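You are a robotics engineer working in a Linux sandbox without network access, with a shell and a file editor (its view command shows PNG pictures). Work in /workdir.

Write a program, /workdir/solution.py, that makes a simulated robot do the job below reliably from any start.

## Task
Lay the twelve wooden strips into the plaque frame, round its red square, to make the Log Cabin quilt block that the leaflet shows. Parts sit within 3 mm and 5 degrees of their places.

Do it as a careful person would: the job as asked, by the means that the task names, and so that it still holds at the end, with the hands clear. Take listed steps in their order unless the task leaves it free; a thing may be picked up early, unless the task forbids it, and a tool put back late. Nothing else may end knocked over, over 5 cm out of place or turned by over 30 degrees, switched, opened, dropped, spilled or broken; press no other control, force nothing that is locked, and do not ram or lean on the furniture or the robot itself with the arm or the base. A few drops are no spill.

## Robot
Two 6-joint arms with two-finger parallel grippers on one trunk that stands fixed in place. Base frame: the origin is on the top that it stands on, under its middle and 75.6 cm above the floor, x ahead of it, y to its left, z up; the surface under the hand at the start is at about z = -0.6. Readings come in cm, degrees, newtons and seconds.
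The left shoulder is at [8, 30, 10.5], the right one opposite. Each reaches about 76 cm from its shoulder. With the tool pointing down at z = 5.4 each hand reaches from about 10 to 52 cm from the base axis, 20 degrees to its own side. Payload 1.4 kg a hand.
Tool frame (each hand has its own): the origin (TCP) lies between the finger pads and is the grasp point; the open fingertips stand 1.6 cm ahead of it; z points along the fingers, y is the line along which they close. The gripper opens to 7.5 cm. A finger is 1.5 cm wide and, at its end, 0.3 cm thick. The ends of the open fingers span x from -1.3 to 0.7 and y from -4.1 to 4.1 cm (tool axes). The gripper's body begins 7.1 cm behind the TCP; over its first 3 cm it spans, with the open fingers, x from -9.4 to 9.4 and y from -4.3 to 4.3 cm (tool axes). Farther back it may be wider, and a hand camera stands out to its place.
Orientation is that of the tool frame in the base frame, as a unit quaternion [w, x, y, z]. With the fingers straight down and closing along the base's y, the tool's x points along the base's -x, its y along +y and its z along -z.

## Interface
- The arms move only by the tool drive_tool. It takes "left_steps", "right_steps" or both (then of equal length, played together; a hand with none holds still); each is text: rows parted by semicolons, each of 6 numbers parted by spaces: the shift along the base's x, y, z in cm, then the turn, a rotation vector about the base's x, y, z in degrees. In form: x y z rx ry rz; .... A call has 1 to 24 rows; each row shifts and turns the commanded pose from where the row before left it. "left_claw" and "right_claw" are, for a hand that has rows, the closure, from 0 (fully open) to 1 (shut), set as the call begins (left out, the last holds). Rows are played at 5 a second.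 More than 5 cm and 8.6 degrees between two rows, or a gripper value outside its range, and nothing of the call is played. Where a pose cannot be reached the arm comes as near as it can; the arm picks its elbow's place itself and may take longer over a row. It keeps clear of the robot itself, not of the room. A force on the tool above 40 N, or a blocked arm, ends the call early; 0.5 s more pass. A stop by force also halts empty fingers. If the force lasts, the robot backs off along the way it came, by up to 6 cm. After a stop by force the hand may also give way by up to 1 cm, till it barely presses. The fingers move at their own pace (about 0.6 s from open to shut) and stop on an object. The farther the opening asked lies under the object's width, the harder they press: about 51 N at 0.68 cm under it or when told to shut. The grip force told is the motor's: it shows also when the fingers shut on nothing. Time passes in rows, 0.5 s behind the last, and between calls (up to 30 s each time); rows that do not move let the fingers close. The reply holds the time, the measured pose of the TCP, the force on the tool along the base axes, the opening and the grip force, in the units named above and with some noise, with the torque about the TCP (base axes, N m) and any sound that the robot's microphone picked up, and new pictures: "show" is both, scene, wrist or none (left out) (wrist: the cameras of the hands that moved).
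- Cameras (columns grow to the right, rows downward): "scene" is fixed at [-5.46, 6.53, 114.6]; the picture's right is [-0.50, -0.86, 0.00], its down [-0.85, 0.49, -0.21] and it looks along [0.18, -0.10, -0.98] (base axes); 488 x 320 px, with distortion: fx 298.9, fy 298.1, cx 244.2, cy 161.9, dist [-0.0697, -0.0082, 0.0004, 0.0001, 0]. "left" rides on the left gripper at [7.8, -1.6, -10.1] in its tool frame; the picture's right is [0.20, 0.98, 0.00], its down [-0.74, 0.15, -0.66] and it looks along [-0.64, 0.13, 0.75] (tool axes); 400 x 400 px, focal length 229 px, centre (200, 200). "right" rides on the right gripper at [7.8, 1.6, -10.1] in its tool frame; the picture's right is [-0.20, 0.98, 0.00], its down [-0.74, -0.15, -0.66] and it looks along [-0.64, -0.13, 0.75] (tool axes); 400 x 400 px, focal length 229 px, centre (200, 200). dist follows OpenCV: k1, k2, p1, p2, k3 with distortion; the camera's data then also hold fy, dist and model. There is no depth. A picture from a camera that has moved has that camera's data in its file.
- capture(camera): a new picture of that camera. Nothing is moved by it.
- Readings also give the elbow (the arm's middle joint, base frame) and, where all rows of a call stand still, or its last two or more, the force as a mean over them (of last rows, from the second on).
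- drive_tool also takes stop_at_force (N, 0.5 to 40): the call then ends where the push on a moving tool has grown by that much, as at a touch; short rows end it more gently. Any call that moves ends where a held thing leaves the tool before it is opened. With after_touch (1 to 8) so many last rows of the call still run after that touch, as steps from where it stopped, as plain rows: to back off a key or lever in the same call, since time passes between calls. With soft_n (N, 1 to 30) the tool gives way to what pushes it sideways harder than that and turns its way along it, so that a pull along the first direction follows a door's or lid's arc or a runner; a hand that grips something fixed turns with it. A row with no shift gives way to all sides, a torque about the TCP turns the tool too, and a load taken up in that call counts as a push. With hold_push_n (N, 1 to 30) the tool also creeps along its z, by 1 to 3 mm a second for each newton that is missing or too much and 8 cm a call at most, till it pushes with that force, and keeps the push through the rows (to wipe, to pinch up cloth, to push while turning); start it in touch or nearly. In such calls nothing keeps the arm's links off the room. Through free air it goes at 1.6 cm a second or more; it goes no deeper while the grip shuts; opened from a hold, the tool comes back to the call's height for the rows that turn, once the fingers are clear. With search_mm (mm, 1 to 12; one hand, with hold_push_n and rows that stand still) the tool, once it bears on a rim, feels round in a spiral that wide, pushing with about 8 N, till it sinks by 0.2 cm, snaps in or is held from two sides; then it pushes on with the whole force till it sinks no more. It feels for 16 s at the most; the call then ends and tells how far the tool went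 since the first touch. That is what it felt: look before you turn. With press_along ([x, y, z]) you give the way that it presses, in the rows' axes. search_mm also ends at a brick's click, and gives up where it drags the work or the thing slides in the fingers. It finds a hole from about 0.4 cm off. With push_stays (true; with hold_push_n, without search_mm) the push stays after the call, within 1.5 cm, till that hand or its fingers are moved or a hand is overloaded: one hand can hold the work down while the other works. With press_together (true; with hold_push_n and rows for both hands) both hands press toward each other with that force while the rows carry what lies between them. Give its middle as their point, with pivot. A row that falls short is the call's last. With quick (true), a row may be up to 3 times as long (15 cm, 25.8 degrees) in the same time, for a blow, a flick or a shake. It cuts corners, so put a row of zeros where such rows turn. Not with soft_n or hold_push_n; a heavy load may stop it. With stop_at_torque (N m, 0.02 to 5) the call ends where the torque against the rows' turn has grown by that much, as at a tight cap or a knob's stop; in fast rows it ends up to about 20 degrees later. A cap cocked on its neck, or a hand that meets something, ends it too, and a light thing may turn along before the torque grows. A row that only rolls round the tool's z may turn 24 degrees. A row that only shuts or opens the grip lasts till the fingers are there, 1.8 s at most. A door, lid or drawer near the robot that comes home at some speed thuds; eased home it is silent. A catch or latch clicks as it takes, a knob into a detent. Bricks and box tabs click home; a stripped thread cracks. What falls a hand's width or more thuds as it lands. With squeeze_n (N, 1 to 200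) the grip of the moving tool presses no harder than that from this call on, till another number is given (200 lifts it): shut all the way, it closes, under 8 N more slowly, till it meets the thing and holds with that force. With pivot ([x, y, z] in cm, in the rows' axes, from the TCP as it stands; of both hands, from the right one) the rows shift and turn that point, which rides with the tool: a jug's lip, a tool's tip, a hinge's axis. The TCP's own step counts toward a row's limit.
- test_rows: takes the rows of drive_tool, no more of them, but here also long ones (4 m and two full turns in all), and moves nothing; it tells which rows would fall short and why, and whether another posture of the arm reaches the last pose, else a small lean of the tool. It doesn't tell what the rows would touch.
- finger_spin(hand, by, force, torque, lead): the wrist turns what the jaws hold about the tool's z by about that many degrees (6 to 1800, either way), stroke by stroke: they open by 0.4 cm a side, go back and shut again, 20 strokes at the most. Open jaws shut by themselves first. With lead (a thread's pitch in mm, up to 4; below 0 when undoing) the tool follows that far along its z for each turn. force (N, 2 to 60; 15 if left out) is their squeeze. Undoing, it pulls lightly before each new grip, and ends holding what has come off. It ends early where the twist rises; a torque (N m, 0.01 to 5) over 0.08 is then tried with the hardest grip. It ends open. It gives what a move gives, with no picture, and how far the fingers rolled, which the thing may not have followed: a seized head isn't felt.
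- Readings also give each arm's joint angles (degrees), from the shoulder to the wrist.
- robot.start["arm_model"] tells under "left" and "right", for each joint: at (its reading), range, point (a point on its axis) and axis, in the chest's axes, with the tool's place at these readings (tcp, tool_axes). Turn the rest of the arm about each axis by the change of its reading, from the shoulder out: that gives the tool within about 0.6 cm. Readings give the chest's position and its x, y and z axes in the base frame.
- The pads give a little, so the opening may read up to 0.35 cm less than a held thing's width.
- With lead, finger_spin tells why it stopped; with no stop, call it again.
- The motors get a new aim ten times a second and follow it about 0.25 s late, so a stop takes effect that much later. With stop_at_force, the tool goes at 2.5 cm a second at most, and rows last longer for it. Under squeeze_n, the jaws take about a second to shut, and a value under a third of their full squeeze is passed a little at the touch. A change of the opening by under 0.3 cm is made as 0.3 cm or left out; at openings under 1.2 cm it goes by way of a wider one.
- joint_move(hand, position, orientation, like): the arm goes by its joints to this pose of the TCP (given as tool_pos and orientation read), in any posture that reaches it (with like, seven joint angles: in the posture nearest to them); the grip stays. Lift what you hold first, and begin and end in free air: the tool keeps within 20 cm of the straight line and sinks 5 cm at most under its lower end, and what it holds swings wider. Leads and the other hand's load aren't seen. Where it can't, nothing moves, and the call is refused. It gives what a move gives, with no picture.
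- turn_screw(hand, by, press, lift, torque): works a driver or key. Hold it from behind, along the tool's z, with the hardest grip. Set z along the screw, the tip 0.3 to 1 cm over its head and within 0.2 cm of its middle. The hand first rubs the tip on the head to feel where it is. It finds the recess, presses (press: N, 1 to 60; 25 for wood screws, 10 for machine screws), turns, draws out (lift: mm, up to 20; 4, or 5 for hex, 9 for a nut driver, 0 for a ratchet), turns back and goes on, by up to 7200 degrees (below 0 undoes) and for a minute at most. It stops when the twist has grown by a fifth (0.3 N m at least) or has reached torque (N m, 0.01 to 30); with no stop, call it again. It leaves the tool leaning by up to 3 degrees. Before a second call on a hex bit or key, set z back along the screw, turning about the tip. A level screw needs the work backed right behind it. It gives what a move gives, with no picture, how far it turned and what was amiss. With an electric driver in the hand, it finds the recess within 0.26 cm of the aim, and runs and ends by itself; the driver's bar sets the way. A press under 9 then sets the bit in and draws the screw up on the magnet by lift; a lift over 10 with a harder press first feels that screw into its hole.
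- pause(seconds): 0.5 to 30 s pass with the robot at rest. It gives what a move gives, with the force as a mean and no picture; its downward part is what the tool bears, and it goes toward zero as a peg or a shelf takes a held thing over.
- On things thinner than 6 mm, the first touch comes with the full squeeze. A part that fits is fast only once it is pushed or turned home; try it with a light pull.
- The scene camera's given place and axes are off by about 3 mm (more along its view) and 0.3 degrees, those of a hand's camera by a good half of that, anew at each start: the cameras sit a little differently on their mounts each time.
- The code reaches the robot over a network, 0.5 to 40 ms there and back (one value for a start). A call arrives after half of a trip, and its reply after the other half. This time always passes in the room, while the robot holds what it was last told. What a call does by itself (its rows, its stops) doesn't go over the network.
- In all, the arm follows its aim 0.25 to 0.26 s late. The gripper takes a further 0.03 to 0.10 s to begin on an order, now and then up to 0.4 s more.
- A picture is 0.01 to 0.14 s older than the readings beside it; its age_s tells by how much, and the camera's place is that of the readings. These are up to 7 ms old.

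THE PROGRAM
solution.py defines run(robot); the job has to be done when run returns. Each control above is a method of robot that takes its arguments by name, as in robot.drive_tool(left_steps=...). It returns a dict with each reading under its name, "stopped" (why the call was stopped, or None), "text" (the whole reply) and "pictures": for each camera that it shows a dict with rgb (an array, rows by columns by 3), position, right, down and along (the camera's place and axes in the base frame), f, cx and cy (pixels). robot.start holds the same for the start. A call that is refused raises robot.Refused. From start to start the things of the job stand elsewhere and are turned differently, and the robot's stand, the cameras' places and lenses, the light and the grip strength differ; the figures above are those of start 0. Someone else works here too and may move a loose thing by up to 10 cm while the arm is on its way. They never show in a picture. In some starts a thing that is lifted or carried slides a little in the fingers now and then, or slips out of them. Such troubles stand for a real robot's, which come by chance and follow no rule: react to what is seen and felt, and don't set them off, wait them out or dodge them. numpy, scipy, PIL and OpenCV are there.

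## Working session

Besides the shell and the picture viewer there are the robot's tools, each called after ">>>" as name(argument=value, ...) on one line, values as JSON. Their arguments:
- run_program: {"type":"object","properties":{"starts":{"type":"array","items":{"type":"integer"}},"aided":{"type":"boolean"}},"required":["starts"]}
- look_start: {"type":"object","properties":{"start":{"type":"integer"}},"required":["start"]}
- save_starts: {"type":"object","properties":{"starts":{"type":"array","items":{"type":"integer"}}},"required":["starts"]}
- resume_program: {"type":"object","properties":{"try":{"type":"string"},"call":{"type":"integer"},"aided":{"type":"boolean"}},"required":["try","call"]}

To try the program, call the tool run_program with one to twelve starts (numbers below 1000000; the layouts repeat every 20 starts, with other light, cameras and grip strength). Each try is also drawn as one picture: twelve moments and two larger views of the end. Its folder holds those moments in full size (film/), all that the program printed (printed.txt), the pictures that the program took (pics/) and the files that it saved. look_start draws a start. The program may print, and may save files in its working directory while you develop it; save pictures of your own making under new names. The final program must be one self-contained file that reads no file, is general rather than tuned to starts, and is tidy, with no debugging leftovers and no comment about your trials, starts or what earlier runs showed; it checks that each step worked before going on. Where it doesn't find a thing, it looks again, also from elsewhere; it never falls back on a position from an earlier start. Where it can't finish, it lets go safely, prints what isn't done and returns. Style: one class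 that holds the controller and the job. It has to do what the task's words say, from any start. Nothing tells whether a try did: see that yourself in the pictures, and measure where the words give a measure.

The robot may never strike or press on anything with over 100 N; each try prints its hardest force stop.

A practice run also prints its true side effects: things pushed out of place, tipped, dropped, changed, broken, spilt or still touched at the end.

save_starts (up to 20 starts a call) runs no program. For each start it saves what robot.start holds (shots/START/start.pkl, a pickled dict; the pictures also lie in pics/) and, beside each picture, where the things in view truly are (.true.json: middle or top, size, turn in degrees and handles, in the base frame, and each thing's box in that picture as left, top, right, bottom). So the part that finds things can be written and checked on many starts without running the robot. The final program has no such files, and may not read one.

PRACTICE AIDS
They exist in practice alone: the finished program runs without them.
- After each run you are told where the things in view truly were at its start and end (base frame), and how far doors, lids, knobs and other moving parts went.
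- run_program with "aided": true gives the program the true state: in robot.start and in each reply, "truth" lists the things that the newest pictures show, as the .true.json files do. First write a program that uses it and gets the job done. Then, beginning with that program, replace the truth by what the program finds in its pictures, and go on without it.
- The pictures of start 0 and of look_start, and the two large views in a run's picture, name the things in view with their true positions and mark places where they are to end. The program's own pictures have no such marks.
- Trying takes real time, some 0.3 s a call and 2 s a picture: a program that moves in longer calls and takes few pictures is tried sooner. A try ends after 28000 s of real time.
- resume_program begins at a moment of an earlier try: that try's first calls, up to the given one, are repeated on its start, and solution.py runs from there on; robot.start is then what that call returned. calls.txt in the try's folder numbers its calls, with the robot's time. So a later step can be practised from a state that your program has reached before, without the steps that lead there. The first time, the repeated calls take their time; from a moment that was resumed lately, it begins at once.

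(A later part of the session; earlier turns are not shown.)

View /workdir/v/s0.png

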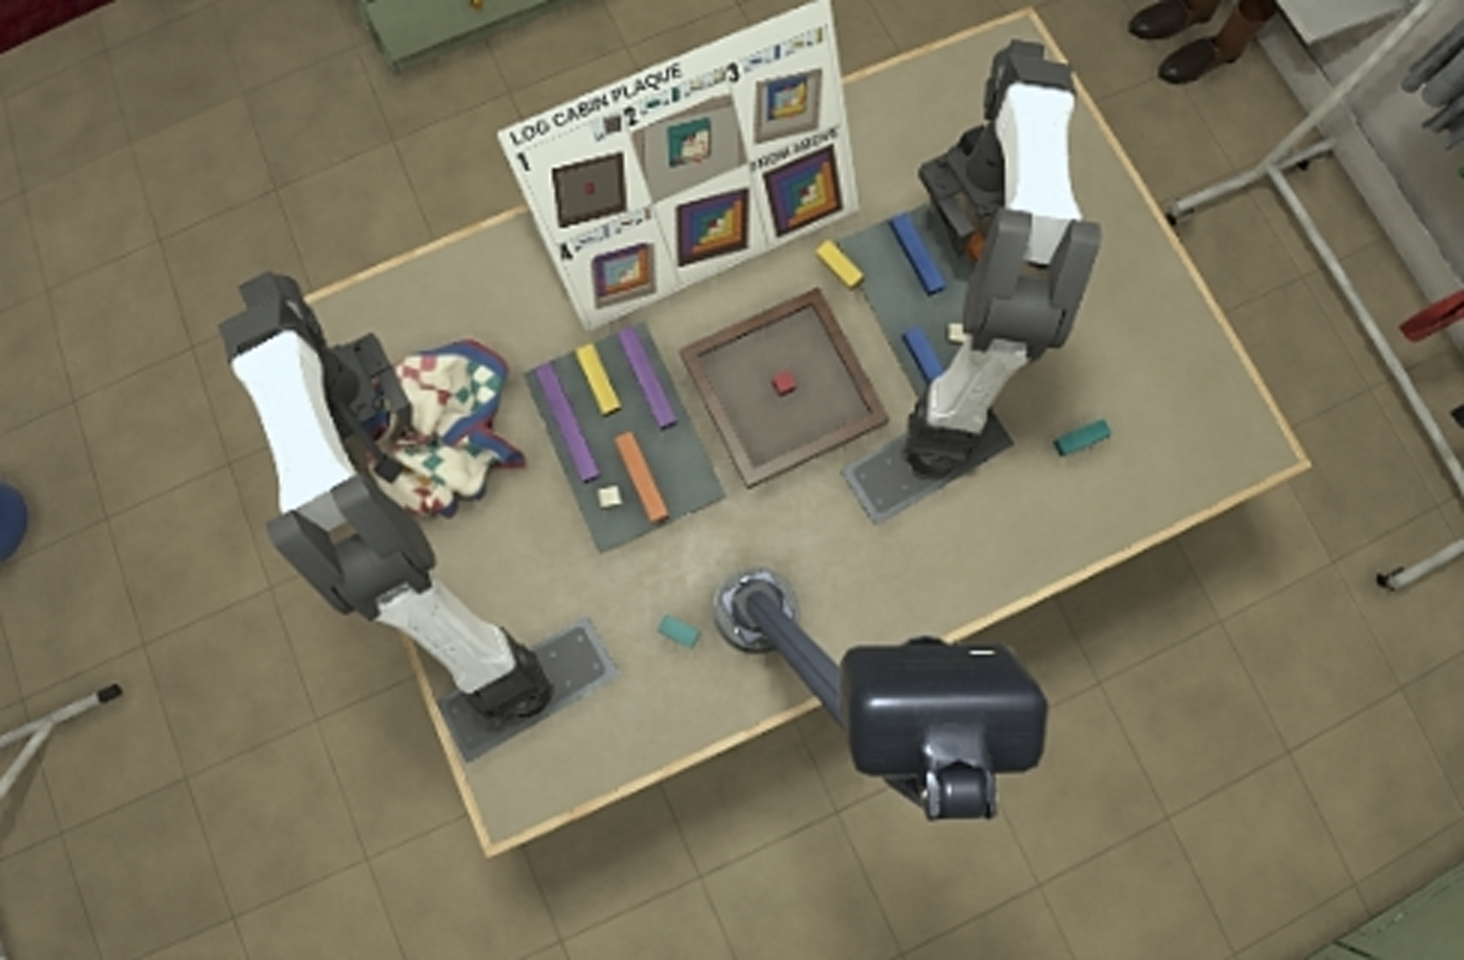

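View /workdir/v/s1.png

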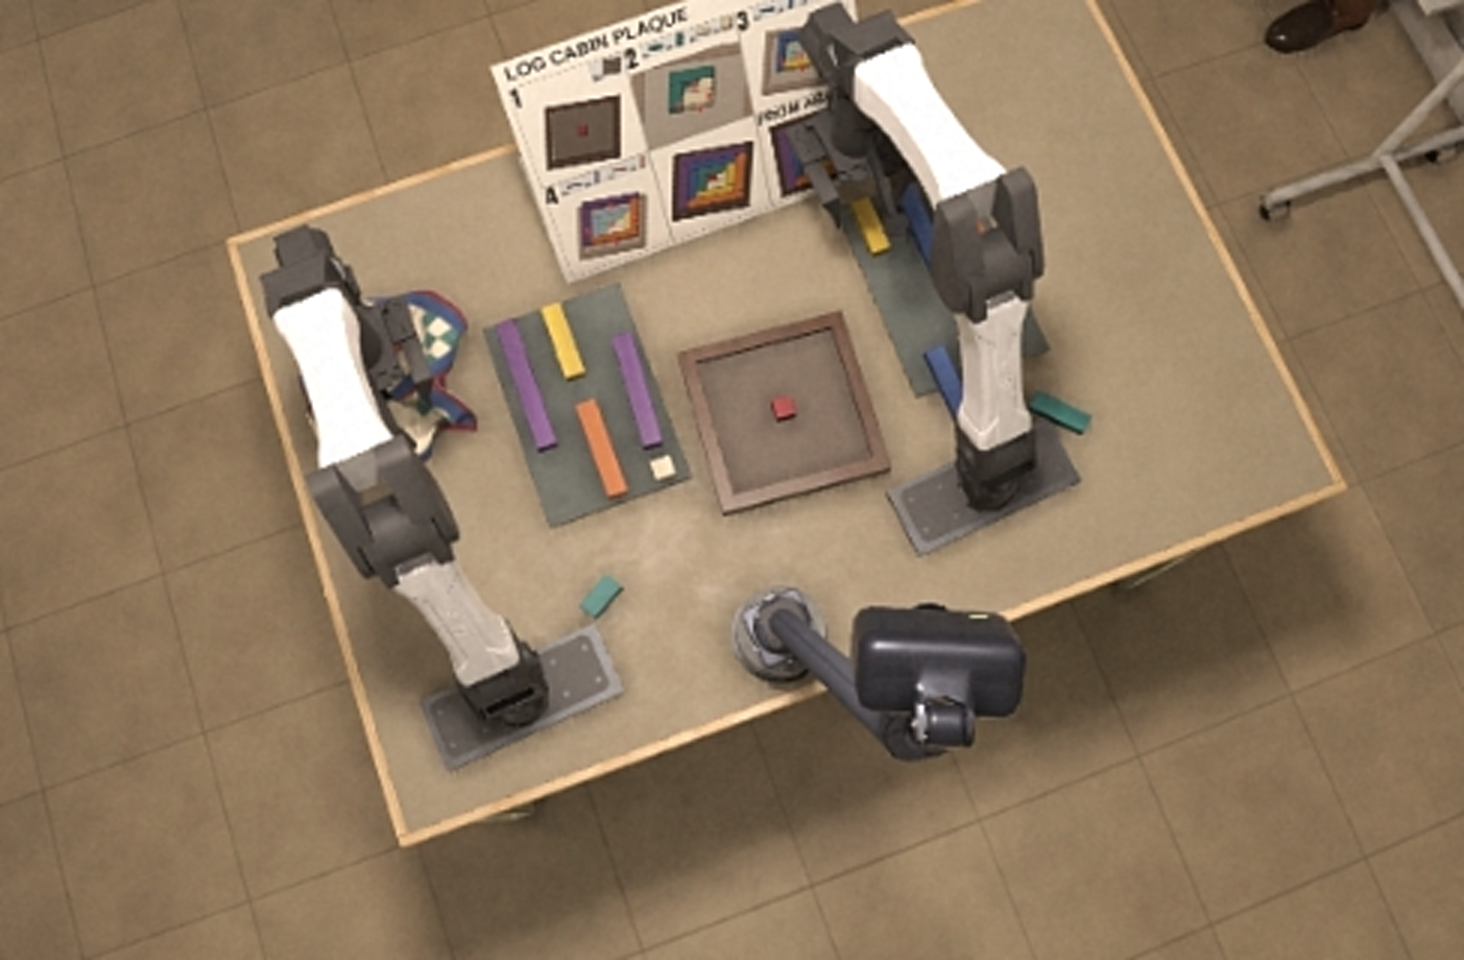

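```bash
cd /workdir; cat > tab.py <<'E'
import json,pickle,numpy as np,sys
for s in range(int(sys.argv[1]),int(sys.argv[2])):
    t={}
    for c in ['scene','left','right']:
        for o in json.load(open(f'shots/{s}/pics/000_{c}.true.json'))['things']: t[o['name']]=o
    d=pickle.load(open(f'shots/{s}/start.pkl','rb'))
    print('==',s,d['left_tool_pos'],d['right_tool_pos'],d['pictures']['scene']['position'],d['pictures']['scene']['f'], 'n',sum(k.endswith('strip') for k in t))
    print('; '.join(f"{''.join(w[:2] for w in o['name'].replace(' strip','').split())} {o['centre'][0]},{o['centre'][1]},{o['centre'][2]} y{o.get('yaw')}"+(f" T{o['tilt']}" if o.get('tilt') else '') for o in t.values()))
E
python3 tab.py 8 20
python3 -c "
import pickle,cv2,numpy as np
ims=[]
for s in range(2,20):
    d=pickle.load(open(f'shots/{s}/start.pkl','rb'))
    im=d['pictures']['scene']['rgb'][...,::-1].copy()
    im=cv2.resize(im,(610,400),interpolation=cv2.INTER_CUBIC)
    cv2.putText(im,str(s),(5,25),0,1,(0,255,255),2)
    ims.append(im)
cv2.imwrite('v/m1.png',np.vstack([np.hstack(ims[i*3:i*3+3]) for i in range(3)]))
cv2.imwrite('v/m2.png',np.vstack([np.hstack(ims[i*3:i*3+3]) for i in range(3,6)]))
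"
```

```text
== 8 [39.7, 29.66, 10.27] [39.81, -29.62, 11.95] [  -6.47 -103.55   48.59] 407.7 n 12
plfr 31.3,-15.5,0.8 y-88.0; shcr 25.5,0.4,0.8 y175.0; locr 30.1,-44.7,0.8 y108.0; shte 9.4,15.2,0.0 y26.0; lote 21.3,-45.6,0.7 y-5.0 T11; shye 44.2,-32.6,0.8 y2.0; loye 39.6,8.9,0.8 y-14.0; shbl 27.3,-30.5,0.8 y-21.0; lobl 42.0,-38.6,0.8 y2.0; shor 26.7,7.8,0.8 y2.0; loor 39.7,-49.9,0.6 y141.0 T6; shpu 39.1,2.3,0.8 y2.0; lopu 37.4,14.2,0.8 y2.0; doqu 42.4,31.3,1.3 yNone; sebo 35.3,-38.9,-0.4 y-88.0; locale 59.9,-21.2,12.4 y-88.0
== 9 [39.87, 29.71, 11.63] [39.73, -29.64, 11.77] [ -47.42 -122.52   39.92] 407.7 n 11
plfr 36.1,-21.8,1.5 y-86.0; locr 30.5,-45.8,1.5 y4.0; shte 21.7,17.1,0.7 y3.0; lote 33.7,-56.4,1.2 y29.0 T11; shye 50.5,-37.6,1.5 y147.0; loye 45.2,2.4,1.5 y4.0; shbl 37.3,-37.8,1.5 y-36.0; lobl 47.5,-44.5,1.5 y4.0; shor 30.6,1.3,1.5 y4.0; loor 47.1,-54.0,1.4 y-158.0 T14; shpu 38.0,-6.2,1.5 y-156.0; lopu 41.1,8.1,1.5 y4.0; doqu 45.4,25.4,1.9 yNone; sebo 40.9,-45.0,0.2 y-86.0; locale 65.1,-19.8,13.1 y-85.0; fibo 37.3,1.8,0.2 y-86.0
== 10 [39.76, 29.63, 10.96] [39.68, -29.66, 11.81] [-19.03  46.16  80.23] 371.0 n 11
plfr 36.4,-16.5,1.5 y-88.0; shcr 31.9,0.2,1.5 y21.0; locr 35.0,-52.6,0.7 y-31.0; shte 14.7,16.7,0.7 y-88.0; shye 45.2,-35.4,1.5 y-1.0; loye 44.7,5.6,1.5 y-1.0; shbl 28.2,-35.1,1.5 y-1.0; lobl 37.8,-40.2,1.5 y-9.0; shor 27.5,13.1,1.5 y111.0; loor 41.3,-47.4,1.5 y-1.0; shpu 42.2,-0.4,1.5 y-1.0; lopu 41.1,11.6,1.5 y-1.0; doqu 47.1,28.5,2.0 yNone; sebo 36.0,-41.3,0.3 y-91.0; locale 61.8,-18.2,13.1 y-91.0; fibo 36.8,5.7,0.3 y-91.0
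== 11 [39.79, 29.67, 10.96] [39.68, -29.7, 11.8] [-19.    45.73  85.67] 407.7 n 12
plfr 32.0,-17.0,0.9 y-95.0; shcr 24.3,-0.1,0.9 y90.0; locr 37.8,-32.0,0.9 y-93.0; shte 11.5,10.9,0.1 y26.0; lote 5.8,-45.3,0.1 y15.0; shye 45.3,-33.9,0.9 y-98.0; loye 44.9,5.5,0.9 y-5.0; shbl 22.8,-35.5,0.9 y142.0; lobl 37.5,-41.5,0.9 y-11.0; shor 30.3,6.7,0.9 y-5.0; loor 32.1,-47.7,0.9 y-10.0; shpu 37.6,-2.3,0.9 y-180.0; lopu 41.8,11.8,0.9 y-5.0; doqu 48.8,28.1,1.3 yNone; sebo 33.4,-40.4,-0.4 y-93.0; locale 60.3,-19.5,12.5 y-95.0
== 12 [39.68, 29.68, 10.89] [27.13, -46.27, 11.6] [ -7.37   4.67 103.73] 333.9 n 12
plfr 37.2,-16.2,1.5 y-80.0; shcr 27.6,-0.5,1.5 y-26.0; locr 29.0,-40.4,1.5 y6.0; shte 21.2,14.3,1.5 y100.0; lote 30.0,-46.7,1.5 y-22.0; shye 47.9,-32.5,1.5 y6.0; loye 42.5,8.2,1.5 y6.0; shbl 33.6,-32.9,1.5 y-168.0; lobl 46.0,-38.7,1.5 y6.0; shor 28.0,6.7,1.5 y6.0; loor 42.6,-45.3,1.5 y169.0; shpu 40.7,2.0,1.5 y6.0; lopu 38.3,13.8,1.5 y6.0; doqu 42.2,31.2,1.9 yNone; sebo 39.4,-39.4,0.2 y-84.0; fibo 34.7,7.4,0.2 y-84.0
== 13 [39.66, 29.61, 10.92] [39.75, -29.69, 11.68] [ -8.47  13.27 104.41] 297.5 n 11
plfr 31.0,-14.0,1.2 y-83.0; shcr 23.7,3.5,1.2 y100.0; shte 8.4,16.4,0.4 y-32.0; lote 14.3,-47.8,0.4 y-45.0; shye 42.5,-32.7,1.2 y3.0; loye 37.4,9.5,1.2 y5.0; shbl 24.5,-30.8,1.2 y166.0; lobl 40.4,-38.8,1.2 y3.0; shor 22.8,8.2,1.2 y5.0; loor 39.6,-44.9,1.2 y3.0; shpu 35.5,3.4,1.2 y5.0; lopu 29.3,14.5,1.2 y-164.0; doqu 37.2,32.6,1.6 yNone; sebo 33.7,-39.2,0.0 y-87.0; locale 57.0,-12.3,12.8 y-85.0; fibo 29.5,8.8,0.0 y-85.0
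== 14 [39.85, 29.63, 11.44] [39.81, -29.66, 11.7] [ -8.02 -92.55  62.89] 384.3 n 11
plfr 31.9,-18.2,1.1 y-85.0; locr 40.0,-51.8,0.7 y172.0 T23; shte 11.3,12.5,0.3 y-147.0; lote 23.0,-51.1,1.0 y46.0 T12; shye 43.5,-35.3,1.1 y0.0; loye 42.1,5.7,1.1 y0.0; shbl 26.4,-35.4,1.1 y0.0; lobl 41.0,-41.3,1.1 y0.0; shor 27.5,5.7,1.1 y0.0; loor 39.8,-47.3,1.1 y0.0; shpu 40.1,-2.6,1.1 y-1.0; lopu 37.9,13.3,1.1 y-6.0; doqu 43.9,28.6,1.5 yNone; sebo 34.3,-41.3,-0.2 y-90.0; locale 59.5,-20.3,12.7 y-91.0; fibo 34.2,5.7,-0.2 y-90.0
== 15 [39.71, 29.66, 11.03] [22.54, -50.66, 11.8] [ -1.29  10.88 115.29] 339.6 n 12
plfr 26.6,-21.2,1.4 y-91.0; shcr 15.0,-4.7,1.0 y2.0 T90; locr 22.4,-46.1,1.4 y137.0; shte 8.9,2.9,0.6 y44.0; lote 0.6,-48.2,0.6 y-3.0; shye 34.4,-36.5,1.1 y-173.0 T31; loye 38.6,-0.1,1.4 y-3.0; shbl 20.8,-40.3,1.4 y-3.0; lobl 35.1,-47.0,1.4 y-3.0; shor 23.9,0.6,1.4 y-3.0; loor 34.2,-58.2,1.2 y128.0 T6; shpu 33.1,-5.5,1.4 y164.0; lopu 35.2,6.0,1.4 y-3.0; doqu 41.6,22.7,1.8 yNone; sebo 28.4,-46.7,0.2 y-93.0; fibo 30.6,0.2,0.2 y-93.0
== 16 [39.6, 29.62, 11.0] [39.62, -29.63, 11.85] [  9.97  -3.31 103.64] 377.8 n 11
plfr 34.0,-11.0,0.7 y19.0; shcr 26.2,5.2,0.7 y170.0; locr 32.2,-37.5,0.7 y-44.0; shte 22.8,20.7,0.7 y-10.0; shye 46.5,-26.9,0.7 y5.0; loye 41.6,13.9,0.7 y5.0; shbl 29.5,-28.4,0.7 y5.0; lobl 42.2,-32.9,0.7 y169.0; shor 27.0,12.5,0.7 y5.0; loor 43.9,-39.1,0.7 y5.0; shpu 39.7,7.7,0.7 y5.0; lopu 37.4,19.5,0.7 y5.0; doqu 41.5,36.9,1.1 yNone; sebo 37.9,-33.7,-0.6 y-85.0; fibo 33.7,13.1,-0.6 y-85.0; locale 60.8,-1.2,12.3 y-84.0
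== 17 [39.65, 29.66, 10.99] [39.74, -29.66, 11.79] [ -0.29  13.55 107.09] 298.4 n 12
plfr 29.5,-14.9,1.5 y170.0; shcr 26.1,0.5,1.5 y-64.0; locr 33.1,-48.2,1.1 y-180.0 T24; shte 11.5,13.0,0.7 y116.0; lote 24.0,-41.3,1.5 y31.0; shye 44.4,-32.0,1.5 y0.0; loye 43.1,9.0,1.5 y0.0; shbl 27.3,-32.1,1.5 y0.0; lobl 41.9,-38.1,1.5 y0.0; shor 28.5,8.9,1.5 y0.0; loor 40.7,-44.1,1.5 y0.0; shpu 40.6,2.9,1.5 y0.0; lopu 39.4,14.9,1.5 y0.0; doqu 45.0,31.9,2.0 yNone; sebo 35.2,-38.1,0.3 y-90.0; fibo 35.2,8.9,0.3 y-90.0
== 18 [39.75, 29.62, 10.92] [39.71, -29.71, 11.72] [  9.34  19.34 105.64] 288.6 n 11
plfr 31.5,-15.4,0.9 y-84.0; shcr 26.3,2.9,0.9 y98.0; locr 24.3,-37.8,0.9 y-3.0; shte 14.2,20.7,0.1 y-127.0; shye 44.1,-32.7,0.9 y-3.0; loye 44.8,8.3,0.9 y-3.0; shbl 27.1,-32.0,0.9 y-3.0; lobl 37.9,-39.7,0.9 y-177.0; shor 31.3,4.8,0.9 y77.0; loor 39.9,-44.6,0.9 y-3.0; shpu 42.1,2.4,0.9 y-3.0; lopu 41.4,14.4,0.9 y-3.0; doqu 47.8,31.1,1.3 yNone; sebo 34.7,-38.3,-0.3 y-93.0; fibo 36.9,8.6,-0.3 y-93.0; locale 61.2,-16.0,12.5 y-93.0
== 19 [39.41, 29.65, 11.48] [39.4, -29.92, 12.11] [  1.97  18.49 106.18] 343.2 n 12
plfr 32.9,-17.8,0.7 y-86.0; shcr 19.8,-4.4,0.3 y172.0 T33; locr 32.3,-43.3,0.7 y175.0; shte 17.7,12.7,0.3 y-81.0 T32; lote 11.3,-46.0,-0.1 y101.0; shye 44.4,-35.1,0.7 y4.0; loye 40.1,4.9,0.7 y-2.0; shbl 26.1,-34.6,0.7 y-9.0; lobl 42.4,-41.2,0.7 y4.0; shor 25.5,5.3,0.7 y-2.0; loor 42.7,-50.8,0.6 y152.0 T9; shpu 37.5,-1.0,0.7 y-2.0; lopu 36.6,11.0,0.7 y-2.0; doqu 40.6,28.8,1.1 yNone; sebo 35.7,-41.7,-0.6 y-86.0; locale 59.4,-16.4,12.3 y-86.0
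```

View /workdir/v/m1.png

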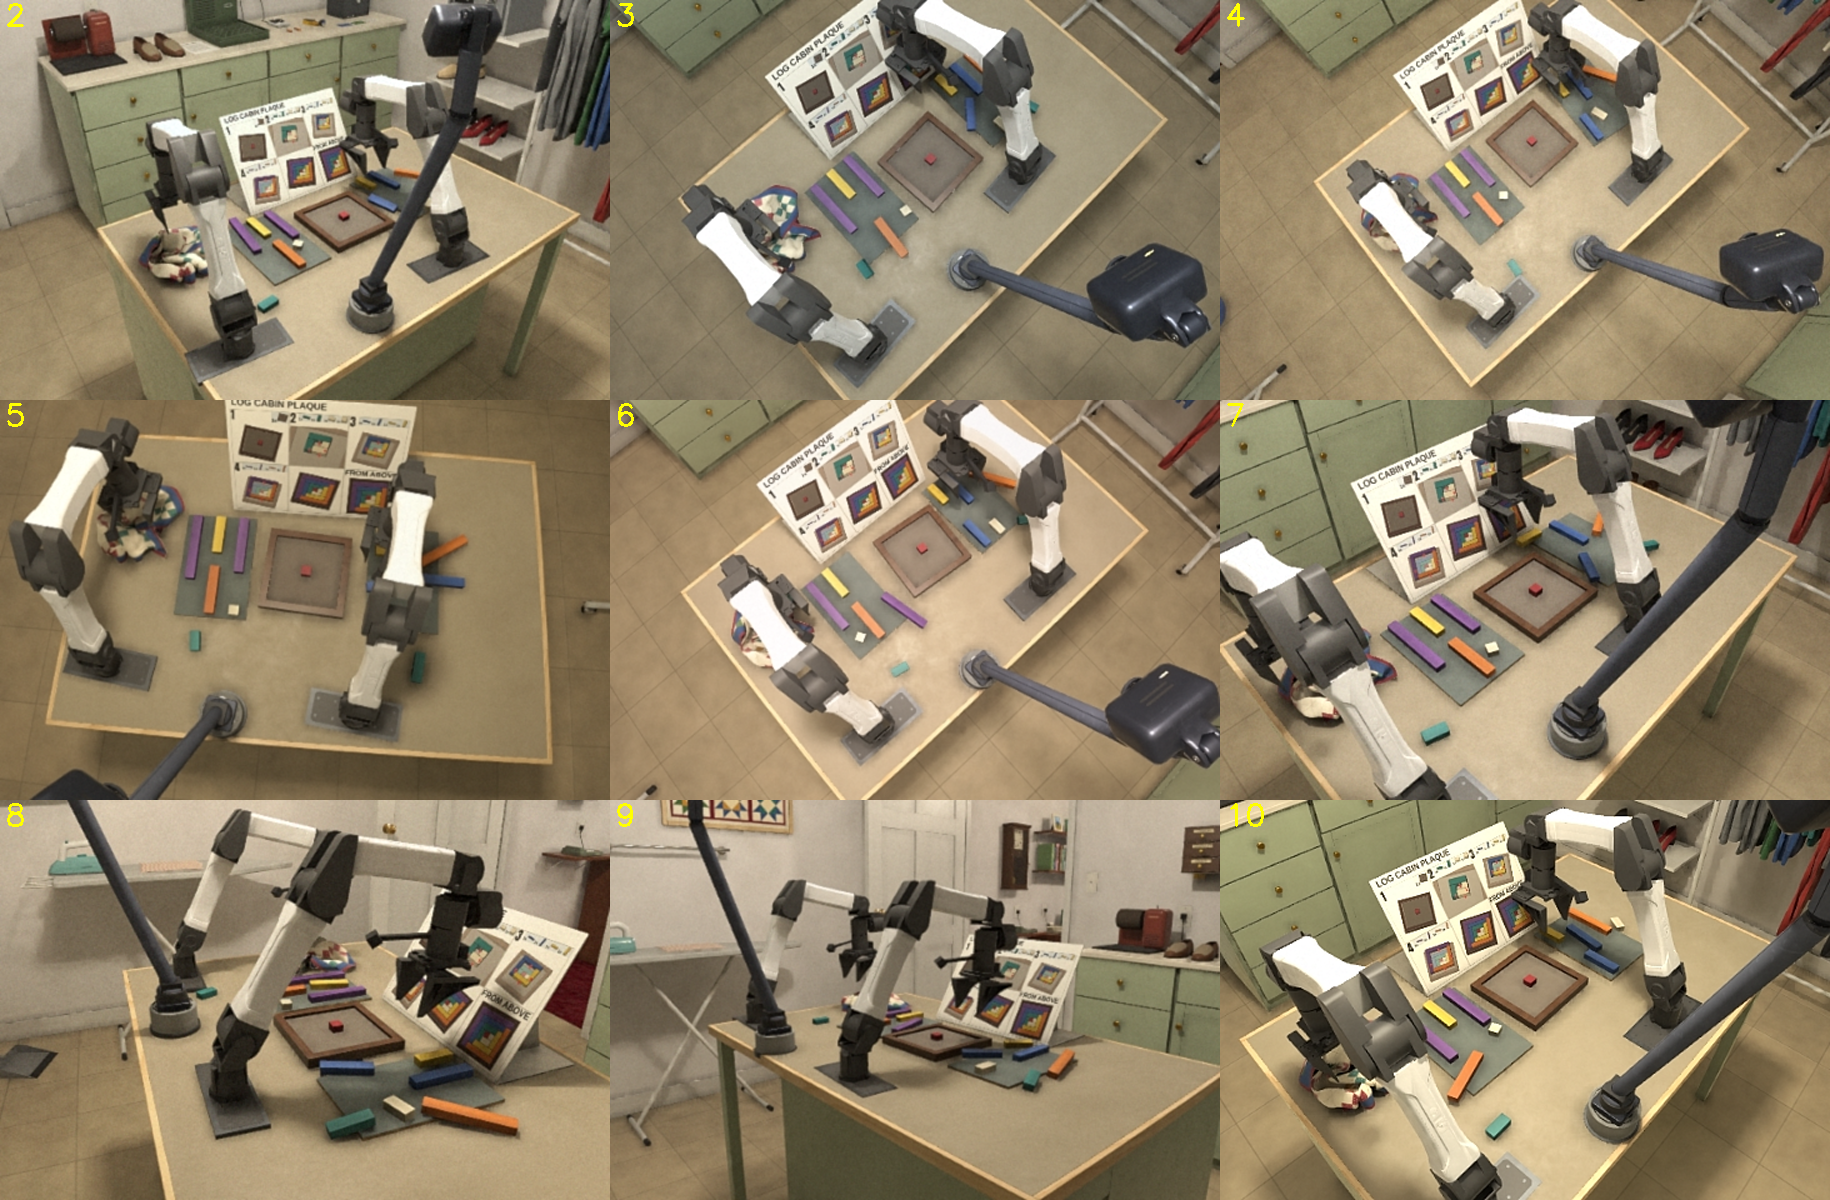

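View /workdir/v/m2.png

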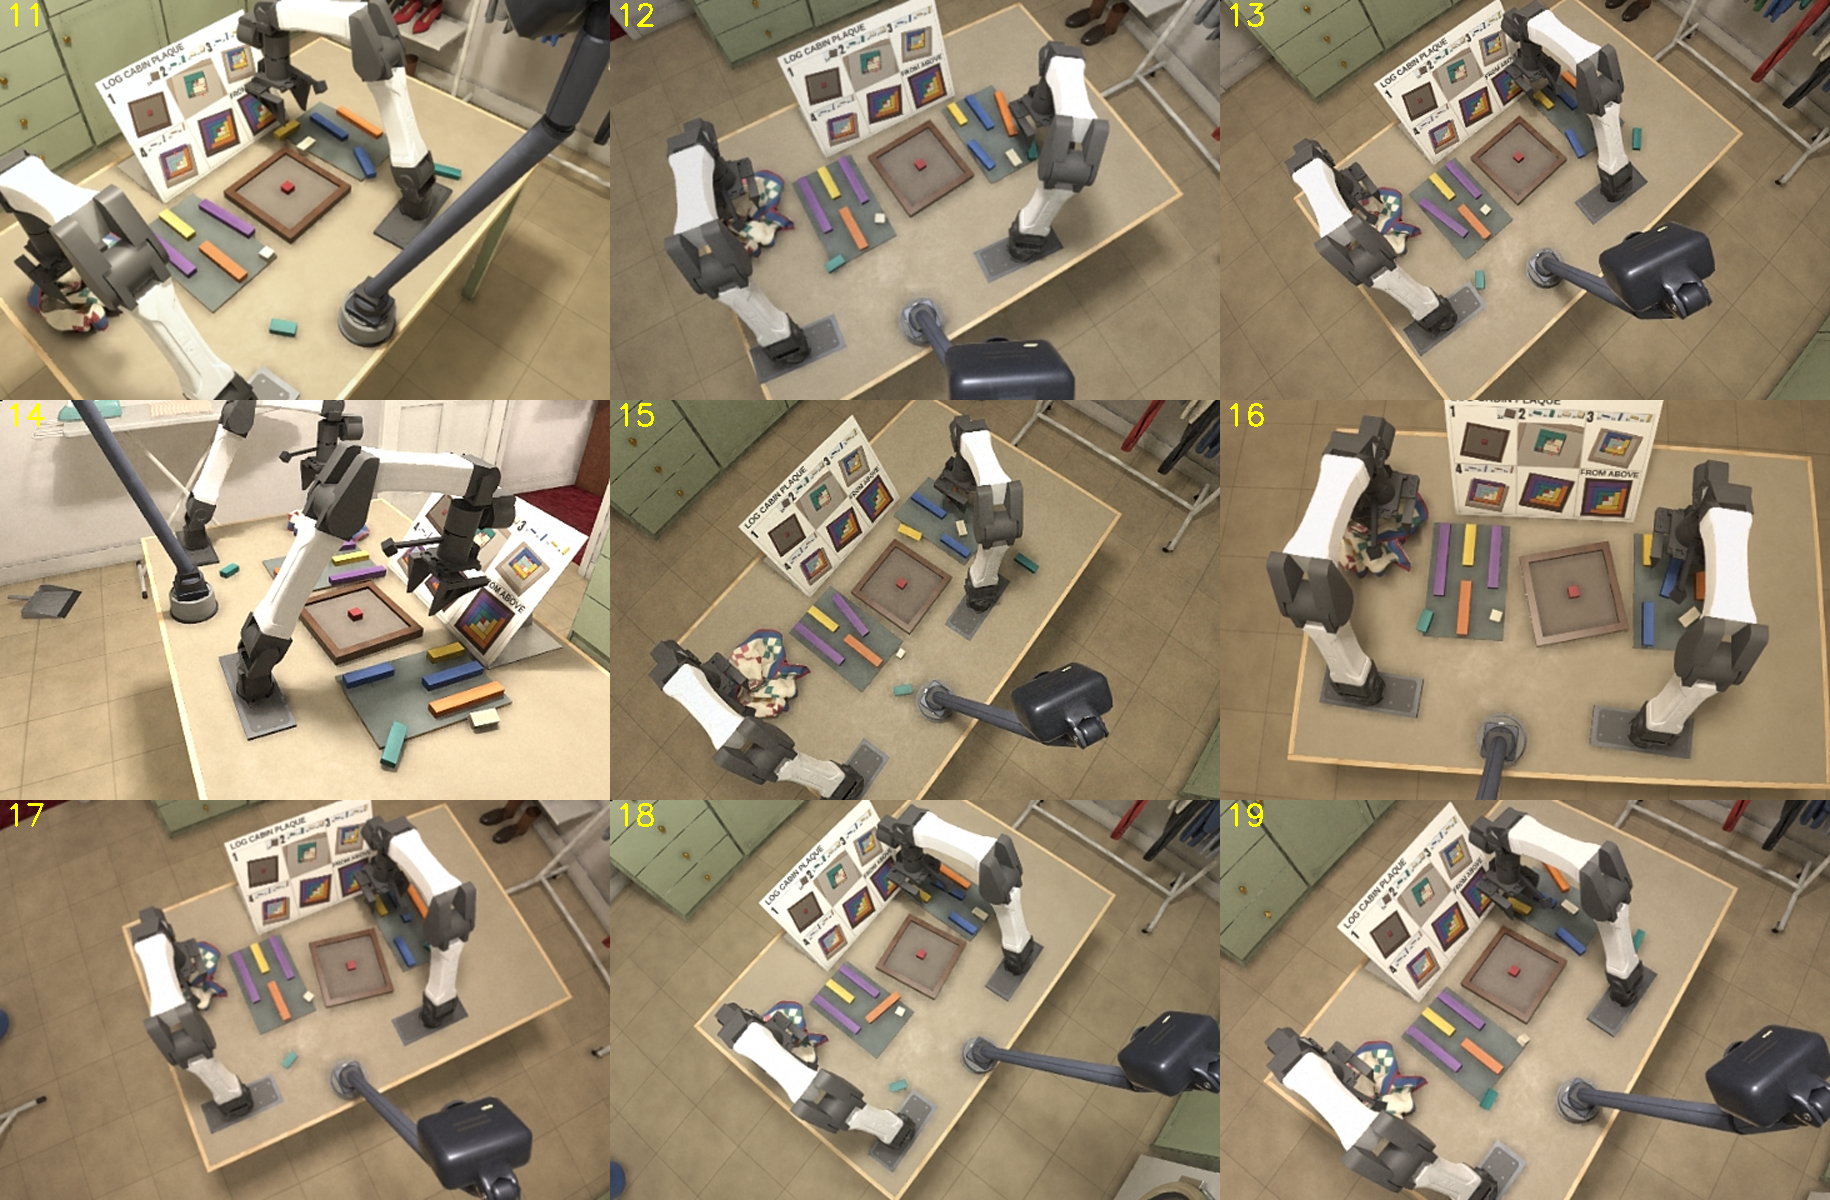

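```bash
cd /workdir; cat > base.py <<'E'
import numpy as np, pickle, time
from scipy.spatial.transform import Rotation as Rot
DOWN=np.diag([-1.,1,-1])
def Rz(a): return Rot.from_euler('z',a,degrees=True).as_matrix()
def Ry(a): return Rot.from_euler('y',a,degrees=True).as_matrix()
def Rx(a): return Rot.from_euler('x',a,degrees=True).as_matrix()
class B:
    def __init__(s,robot):
        s.r=robot; s.last=robot.start; s.log=[('start',{},robot.start)]
        s.cmd={h:s.pose(h) for h in('left','right')}
    def pose(s,h):
        q=s.last[h+'_orientation']
        return np.array(s.last[h+'_tool_pos'],float),Rot.from_quat([q[1],q[2],q[3],q[0]]).as_matrix()
    def call(s,name,**k):
        o=getattr(s.r,name)(**k)
        s.log.append((name,k,o))
        if 'left_tool_pos' in o: s.last=o
        return o
    def go(s,h,p,R,step=3,still=1,tag='',**k):
        p0,R0=s.cmd[h]; p=np.array(p,float)
        d=p-p0; w=Rot.from_matrix(R@R0.T).as_rotvec(degrees=True)
        n=max(1,int(np.ceil(max(np.linalg.norm(d)/step,np.linalg.norm(w)/8))))
        rows=[np.r_[d,w]/n]*n+[np.zeros(6)]*still
        while rows:
            part,rows=rows[:24],rows[24:]
            kk=dict(k)
            if rows: kk.pop('show',None)
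            o=s.call('drive_tool',**{h+'_steps':';'.join(' '.join('%.4f'%v for v in r) for r in part)},**kk)
        s.cmd[h]=(p,R)
        pm,Rm=s.pose(h)
        print(tag,h,'t',o['time_s'],'cmd',p.round(2),'err',(pm-p).round(2),Rot.from_matrix(Rm@R.T).as_rotvec(degrees=True).round(1),'F',o[h+'_wrist_force'],'q',o[h+'_joint angles'],'gap',o[h+'_finger_gap'],o['stopped'])
        return o
    def save(s):
        pickle.dump(s.log,open('log.pkl','wb'))
E
cat base.py > solution.py; cat >> solution.py <<'E'
def run(robot):
    b=B(robot)
    print([a for a in dir(robot) if not a.startswith('_')])
    h='right'
    try:
        o=b.go(h,[30,-30,20],DOWN)
        print(o['text'])
        for i in range(2): b.go(h,[30,-30,20],DOWN)
        b.go(h,[33,-13,22],DOWN,show='both')
        b.go(h,[27,-12,12],DOWN,show='wrist')
        b.go(h,[24.2,-12,6],DOWN,show='wrist')
        b.go(h,[24.2,-12,20],Ry(-20)@DOWN,show='wrist')
        for y in (-2,-15,-28):
            b.go(h,[47,y,20],Ry(-40)@DOWN,show='wrist')
        for y in (-28,-15,-2):
            b.go(h,[52,y,32],Ry(-40)@DOWN,show='wrist')
        b.go(h,[35,-25,25],DOWN)
        o=b.call('capture',camera='right'); print(o.keys(),o['text'])
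        o=b.call('test_rows',right_steps='10 0 0 0 0 0; 10 0 0 0 0 0;10 0 0 0 0 0'); print(o)
    finally:
        b.save()
E
```

```text
(no output)
```

>>> run_program(starts=[1], aided=true)

```text
start 1: the program ran to its end; ended at 22 s after 16 calls; force stops 0; side effects: none; picture: runs/003_start1/film.png
truly, at the start (base frame, cm): plaque frame middle [24.2, -11.9, 0.7], turned -9.0 degrees; short cream strip middle [23.6, 4.2, 0.7], turned -4.0 degrees; short teal strip middle [12.7, 17.0, -0.1], turned 116.0 degrees; long teal strip middle [10.2, -42.5, -0.1], turned 38.0 degrees; short yellow strip middle [41.6, -32.3, 0.7], turned -4.0 degrees; long yellow strip middle [43.5, 8.7, 0.7], turned -4.0 degrees; short blue strip middle [18.7, -31.6, 0.6], turned 0.0 degrees; long blue strip middle [38.7, -38.1, 0.7], turned -4.0 degrees; short orange strip middle [28.9, 9.8, 0.7], turned -4.0 degrees; long orange strip middle [37.1, -43.9, 0.7], turned -4.0 degrees; short purple strip middle [33.9, 3.0, 0.7], turned 172.0 degrees; long purple strip middle [40.3, 15.0, 0.7], turned -4.0 degrees; doll quilt middle [47.2, 31.4, 1.1], its own corners [[44.8, 35.2, -0.9], [37.4, 22.5, 0.3], [52.5, 22.1, -0.9], [49.3, 40.2, -0.5]], 28% lying open; second strip board middle [32.1, -37.5, -0.6], turned -94.0 degrees; log cabin leaflet middle [59.5, -16.2, 12.3], turned -93.0 degrees; first strip board middle [35.6, 9.3, -0.6], turned -94.0 degrees
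truly, at the end (base frame, cm): plaque frame middle [24.2, -11.9, 0.7], turned -9.0 degrees; short cream strip middle [23.6, 4.2, 0.7], turned -4.0 degrees; short teal strip middle [12.7, 17.0, -0.1], turned 116.0 degrees; long teal strip middle [10.2, -42.5, -0.1], turned 38.0 degrees; short yellow strip middle [41.6, -32.3, 0.7], turned -4.0 degrees; long yellow strip middle [43.5, 8.7, 0.7], turned -4.0 degrees; short blue strip middle [18.7, -31.6, 0.6], turned 0.0 degrees; long blue strip middle [38.7, -38.1, 0.7], turned -4.0 degrees; short orange strip middle [28.9, 9.8, 0.7], turned -4.0 degrees; long orange strip middle [37.1, -43.9, 0.7], turned -4.0 degrees; short purple strip middle [33.9, 3.0, 0.7], turned 172.0 degrees; long purple strip middle [40.3, 15.0, 0.7], turned -4.0 degrees; doll quilt middle [47.2, 31.4, 1.1], its own corners [[44.8, 35.2, -0.9], [37.4, 22.5, 0.3], [52.5, 22.1, -0.9], [49.3, 40.2, -0.5]], 28% lying open; first strip board middle [35.6, 9.3, -0.6], turned -94.0 degrees; log cabin leaflet middle [59.5, -16.2, 12.3], turned -93.0 degrees; second strip board middle [32.1, -37.5, -0.6], turned -94.0 degrees
w 1, 2, 3 (row 1: joint 4 at its end (1 is at the shoulder); short by 9.4 cm and 0.0 degrees; no clear posture reaches the last pose from here)', 'truth': [{'name': 'plaque frame', 'centre': [24.2, -11.9, 0.7], 'size': [20.8, 20.8, 3.3], 'yaw': -9.0, 'tilt': 0, 'foot_top_z': [-1.0, 2.3]}, {'name': 'short cream strip', 'centre': [23.6, 4.2, 0.7], 'size': [2.4, 2.4, 1.7], 'yaw': -4.0, 'tilt': 0, 'foot_top_z': [-0.2, 1.5]}, {'name': 'long cream strip', 'centre': [21.7, -36.8, 0.7], 'size': [4.8, 2.4, 1.7], 'yaw': -4.0, 'tilt': 0, 'foot_top_z': [-0.2, 1.5]}, {'name': 'short teal strip', 'centre': [12.7, 17.0, -0.1], 'size': [4.8, 2.4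, 1.7], 'yaw': 116.0, 'tilt': 0, 'foot_top_z': [-1.0, 0.7]}, {'name': 'long teal strip', 'centre': [10.2, -42.5, -0.1], 'size': [7.3, 2.4, 1.7], 'yaw': 38.0, 'tilt': 0, 'foot_top_z': [-1.0, 0.7]}, {'name': 'short yellow strip', 'centre': [41.6, -32.3, 0.7], 'size': [7.3, 2.4, 1.7], 'yaw': -4.0, 'tilt': 0, 'foot_top_z': [-0.2, 1.5]}, {'name': 'long yellow strip', 'centre': [43.5, 8.7, 0.7], 'size': [9.8, 2.4, 1.7], 'yaw': -4.0, 'tilt': 0, 'foot_top_z': [-0.2, 1.5]}, {'name': 'short blue strip', 'centre': [18.7, -31.6, 0.6], 'size': [9.8, 2.4, 1.7], 'yaw': 0.0, 'tilt': 9, 'foot_top_z': [-1.0, 2.3]}, {'name': 'long blue strip', 'centre': [38.7, -38.1, 0.7], 'size': [12.2, 2.4, 1.7], 'yaw': -4.0, 'tilt': 0, 'foot_top_z': [-0.2, 1.5]}, {'name': 'short orange strip', 'centre': [28.9, 9.8, 0.7], 'size': [12.2, 2.4, 1.7], 'yaw': -4.0, 'tilt': 0, 'foot_top_z': [-0.2, 1.5]}, {'name': 'long orange strip', 'centre': [37.1, -43.9, 0.7], 'size': [14.6, 2.4, 1.7], 'yaw': -4.0, 'tilt': 0, 'foot_top_z': [-0.2, 1.5]}, {'name': 'short purple strip', 'centre': [33.9, 3.0, 0.7], 'size': [14.6, 2.4, 1.7], 'yaw': 172.0, 'tilt': 0, 'foot_top_z': [-0.2, 1.5]}, {'name': 'long purple strip', 'centre': [40.3, 15.0, 0.7], 'size': [17.1, 2.4, 1.7], 'yaw': -4.0, 'tilt': 0, 'foot_top_z': [-0.2, 1.5]}, {'name': 'doll quilt', 'centre': [47.2, 31.4, 1.1], 'corners': [[57.2, 21.2, 0.0], [55.9, 38.4, -0.9], [38.2, 37.5, 1.5], [37.4, 22.5, 0.3]], 'top_z': 5.3, 'own_corners': [[44.8, 35.2, -0.9], [37.4, 22.5, 0.3], [52.5, 22.1, -0.9], [49.3, 40.2, -0.5]], 'lies_open': 0.28}, {'name': 'first strip board', 'centre': [35.6, 9.3, -0.6], 'size': [18.0, 27.0, 0.8], 'yaw': -94.0, 'tilt': 0, 'foot_top_z': [-1.0, -0.2]}, {'name': 'log cabin leaflet', 'centre': [59.5, -16.2, 12.3], 'size': [42.0, 19.3, 26.5], 'yaw': -93.0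, 'tilt': 0, 'foot_top_z': [-1.0, 25.5]}], 'pictures': {}}
```

```bash
cd /workdir; ls runs/003_start1 runs/003_start1/*/; cut -c1-600 runs/003_start1/printed.txt; cat runs/003_start1/calls.txt | cut -c1-200 | head -8
```

```text
runs/003_start1:
calls.txt
film
film.png
log.pkl
pics
printed.txt
solution.py

runs/003_start1/film/:
00_0s.png
01_0s.png
02_4s.png
03_4s.png
04_11s.png
05_11s.png
06_16s.png
07_16s.png
08_22s.png
09_22s.png
10_22s.png
11_22s.png

runs/003_start1/pics/:
000_left.json
000_left.png
000_right.json
000_right.png
000_scene.json
000_scene.png
004_right.json
004_right.png
004_scene.json
004_scene.png
005_right.json
005_right.png
006_right.json
006_right.png
007_right.json
007_right.png
008_right.json
008_right.png
010_right.json
010_right.png
011_right.json
011_right.png
012_right.json
012_right.png
014_right.json
014_right.png
015_right.json
015_right.png
018_right.json
018_right.png
['Refused', 'start']
 right t 1.4 cmd [ 30. -30.  20.] err [ 3.26  0.17 -2.86] [0.1 0.5 0.1] F [1.5, 0.1, 0.8] q [0.3, 11.1, 0.0, 81.9, 87.5, 89.9, 0.2] gap 7.5 None
time_s: 1.4
left_tool_pos: [39.65, 29.61, 10.92]
left_orientation: [-0.014, 0.0, 1.0, -0.003]
left_wrist_force: [0.0, -0.6, 0.2]
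left_torque: [0.02, -0.02, -0.01]
left_finger_gap: 7.5
left_grasp_force: 0.0
left_joint angles: [0.4, 25.8, 0.0, 76.7, 79.1, 89.7, 0.4]
left_elbow: [19.51, 29.89, 34.3]
right_tool_pos: [33.26, -29.83, 17.14]
right_orientation: [-0.004, -0.001, 1.0, 0.001]
right_wrist_force: [1.5, 0.1, 0.8]
right_torque: [0.02, -0.04, -0.02]
right_finger_gap: 7.5
right_grasp_force: 0.0
right_joint angles: [0.3, 11.1, 0.0, 81.9, 87.5, 89.9, 0.2]
right_elbow: [13.09, -30.0, 36.41]
right hand out of reach, approached as far as the arm can: row 4 (row 4: joint 4 at its end (1 is at the shoulder); short by 1.6 cm and 0.0 degrees)
right joints allow a turn about the tool's z of: [120.0, -120.0]
chest position: [-0.01, 0.0, 10.5]
chest axes: [[1.0, 0.0, 0.0], [0.0, 1.0, 0.0], [0.0, 0.0, 1.0]]
 right t 2.3 cmd [ 30. -30.  20.] err [ 3.27  0.19 -2.87] [0.1 0.5 0.1] F [0.1, 0.6, 0.5] q [0.4, 11.1, 0.0, 81.9, 87.5, 89.9, 0.2] gap 7.5 None
 right t 3.2 cmd [ 30. -30.  20.] err [ 3.27  0.19 -2.87] [0.1 0.5 0.1] F [0.3, -0.6, 0.8] q [0.4, 11.1, 0.0, 81.9, 87.5, 89.9, 0.2] gap 7.5 None
 right t 4.0 cmd [ 33. -13.  22.] err [  0.37 -15.02  -4.71] [0.  0.1 0.2] F [2.8, -0.3, 0.4] q [3.6, 11.2, 0.0, 81.3, 87.6, 90.0, 3.4] gap 7.5 None
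 right t 5.5 cmd [ 27. -12.  12.] err [  0.37 -15.01  -4.63] [0.1 0.3 0.1] F [0.7, 0.8, 0.0] q [6.6, -1.1, 0.0, 117.5, 63.9, 89.9, 6.5] gap 7.5 None
 right t 6.9 cmd [ 24.2 -12.    6. ] err [  0.33 -14.98  -4.61] [0.1 0.3 0.2] F [0.3, -1.3, 0.3] q [7.5, -2.6, 0.0, 133.4, 49.5, 89.9, 7.3] gap 7.48 None
 right t 8.7 cmd [ 24.2 -12.   20. ] err [  0.29 -15.01  -4.84] [0.2 0.4 0.2] F [0.3, 0.4, -0.8] q [9.7, -26.6, 0.0, 118.5, 68.7, 93.0, 9.1] gap 7.5 None
 right t 11.2 cmd [47. -2. 20.] err [  0.1  -15.22  -4.69] [0.  0.7 0.3] F [-1.3, -1.1, -0.6] q [20.6, 10.0, 0.0, 93.0, 39.5, 102.6, 16.0] gap 7.5 None
 right t 13.0 cmd [ 47. -15.  20.] err [  0.3  -15.03  -4.86] [ 0.1  0.6 -0.1] F [1.1, -0.1, 0.8] q [-0.1, 4.9, 0.0, 99.6, 36.2, 89.9, 0.1] gap 7.5 None
 right t 14.7 cmd [ 47. -28.  20.] err [  0.22 -14.98  -4.66] [-0.   0.1 -0.3] F [-0.9, 0.3, 0.1] q [-20.9, 9.9, 0.0, 93.4, 38.8, 76.8, -16.2] gap 7.5 None
 right t 16.5 cmd [ 52. -28.  32.] err [  0.26 -15.21  -4.48] [ 0.  -0.2  0.3] F [-1.0, 0.5, -0.3] q [-18.8, 38.6, 0.0, 20.6, 82.1, 77.8, -14.7] gap 7.5 None
 right t 18.4 cmd [ 52. -15.  32.] err [  0.29 -14.91  -5.08] [0.2 0.8 0.4] F [-3.2, -0.3, -3.5] q [0.0, 26.0, 0.0, 43.8, 71.0, 89.6, -0.2] gap 7.5 None
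 right t 20.2 cmd [52. -2. 32.] err [  0.23 -14.99  -4.53] [0.4 0.  0.4] F [-1.8, -0.5, -0.6] q [18.3, 37.0, 0.0, 23.7, 80.6, 101.2, 14.2] gap 7.5 None
 right t 21.9 cmd [ 35. -25.  25.] err [ 7.69 -5.05 -2.1 ] [ -0.1 -17.4   0.1] F [2.8, -0.4, 2.0] q [0.0, 21.2, 0.0, 54.0, 87.4, 90.1, -0.1] gap 7.5 None
dict_keys(['stopped', 'text', 'taken', 'truth', 'pictures']) taken
{'stopped': None, 'text': 'right hand would fall short: row 1, 2, 3 (row 1: joint 4 at its end (1 is at the shoulder); short by 9.4 cm and 0.0 degrees; no clear posture reaches the last pose from here)', 'right hand would fall short': 'row 1, 2, 3 (row 1: joint 4 at its end (1 is at the shoulder); short by 9.4 cm and 0.0 degrees; no clear posture reaches the last pose from here)', 'truth': [{'name': 'plaque frame', 'centre': [24.2, -11.9, 0.7], 'size': [20.8, 20.8, 3.3], 'yaw': -9.0, 'tilt': 0, 'foot_top_z': [-1.0, 2.3]}, {'name': 'short cream strip', 'centre': [23.6, 4.2, 0.7], 'size': [2.4, 
1 1.4 s drive_tool
2 2.3 s drive_tool
3 3.2 s drive_tool
4 4.0 s drive_tool
5 5.5 s drive_tool
6 6.9 s drive_tool
7 8.7 s drive_tool
8 11.2 s drive_tool
```

View /workdir/runs/003_start1/film.png

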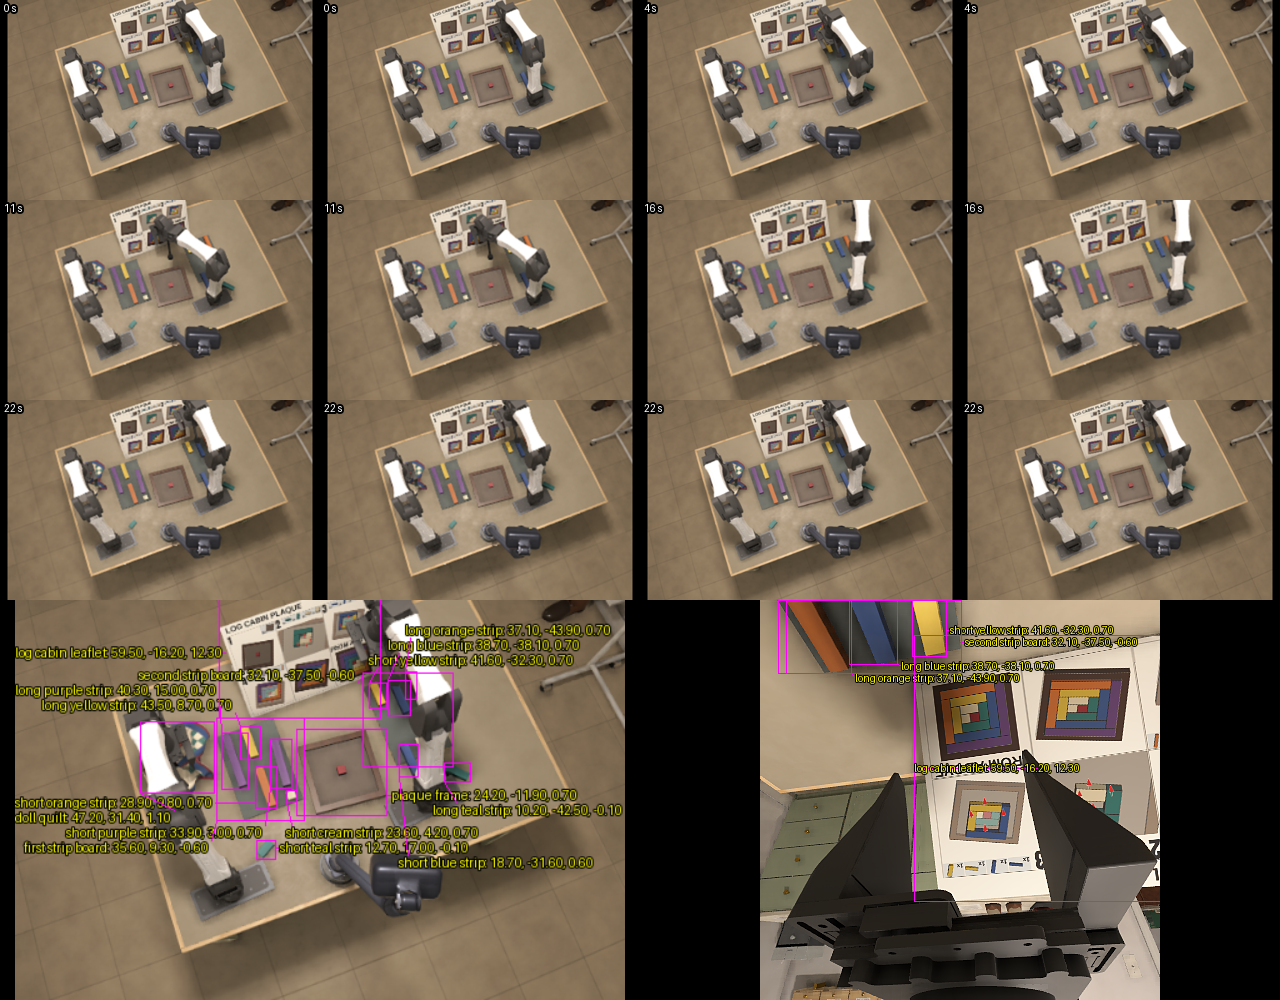

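```bash
cd /workdir; python3 -c "
import cv2,numpy as np
ims=[cv2.resize(cv2.rotate(cv2.imread(f'runs/003_start1/pics/{n}_right.png'),cv2.ROTATE_180)[130:],None,fx=2.2,fy=2.2,interpolation=cv2.INTER_CUBIC) for n in ['008','010','014','015']]
cv2.imwrite('v/a.png',np.vstack([np.hstack(ims[:2]),np.hstack(ims[2:])]))
"
```

```text
(no output)
```

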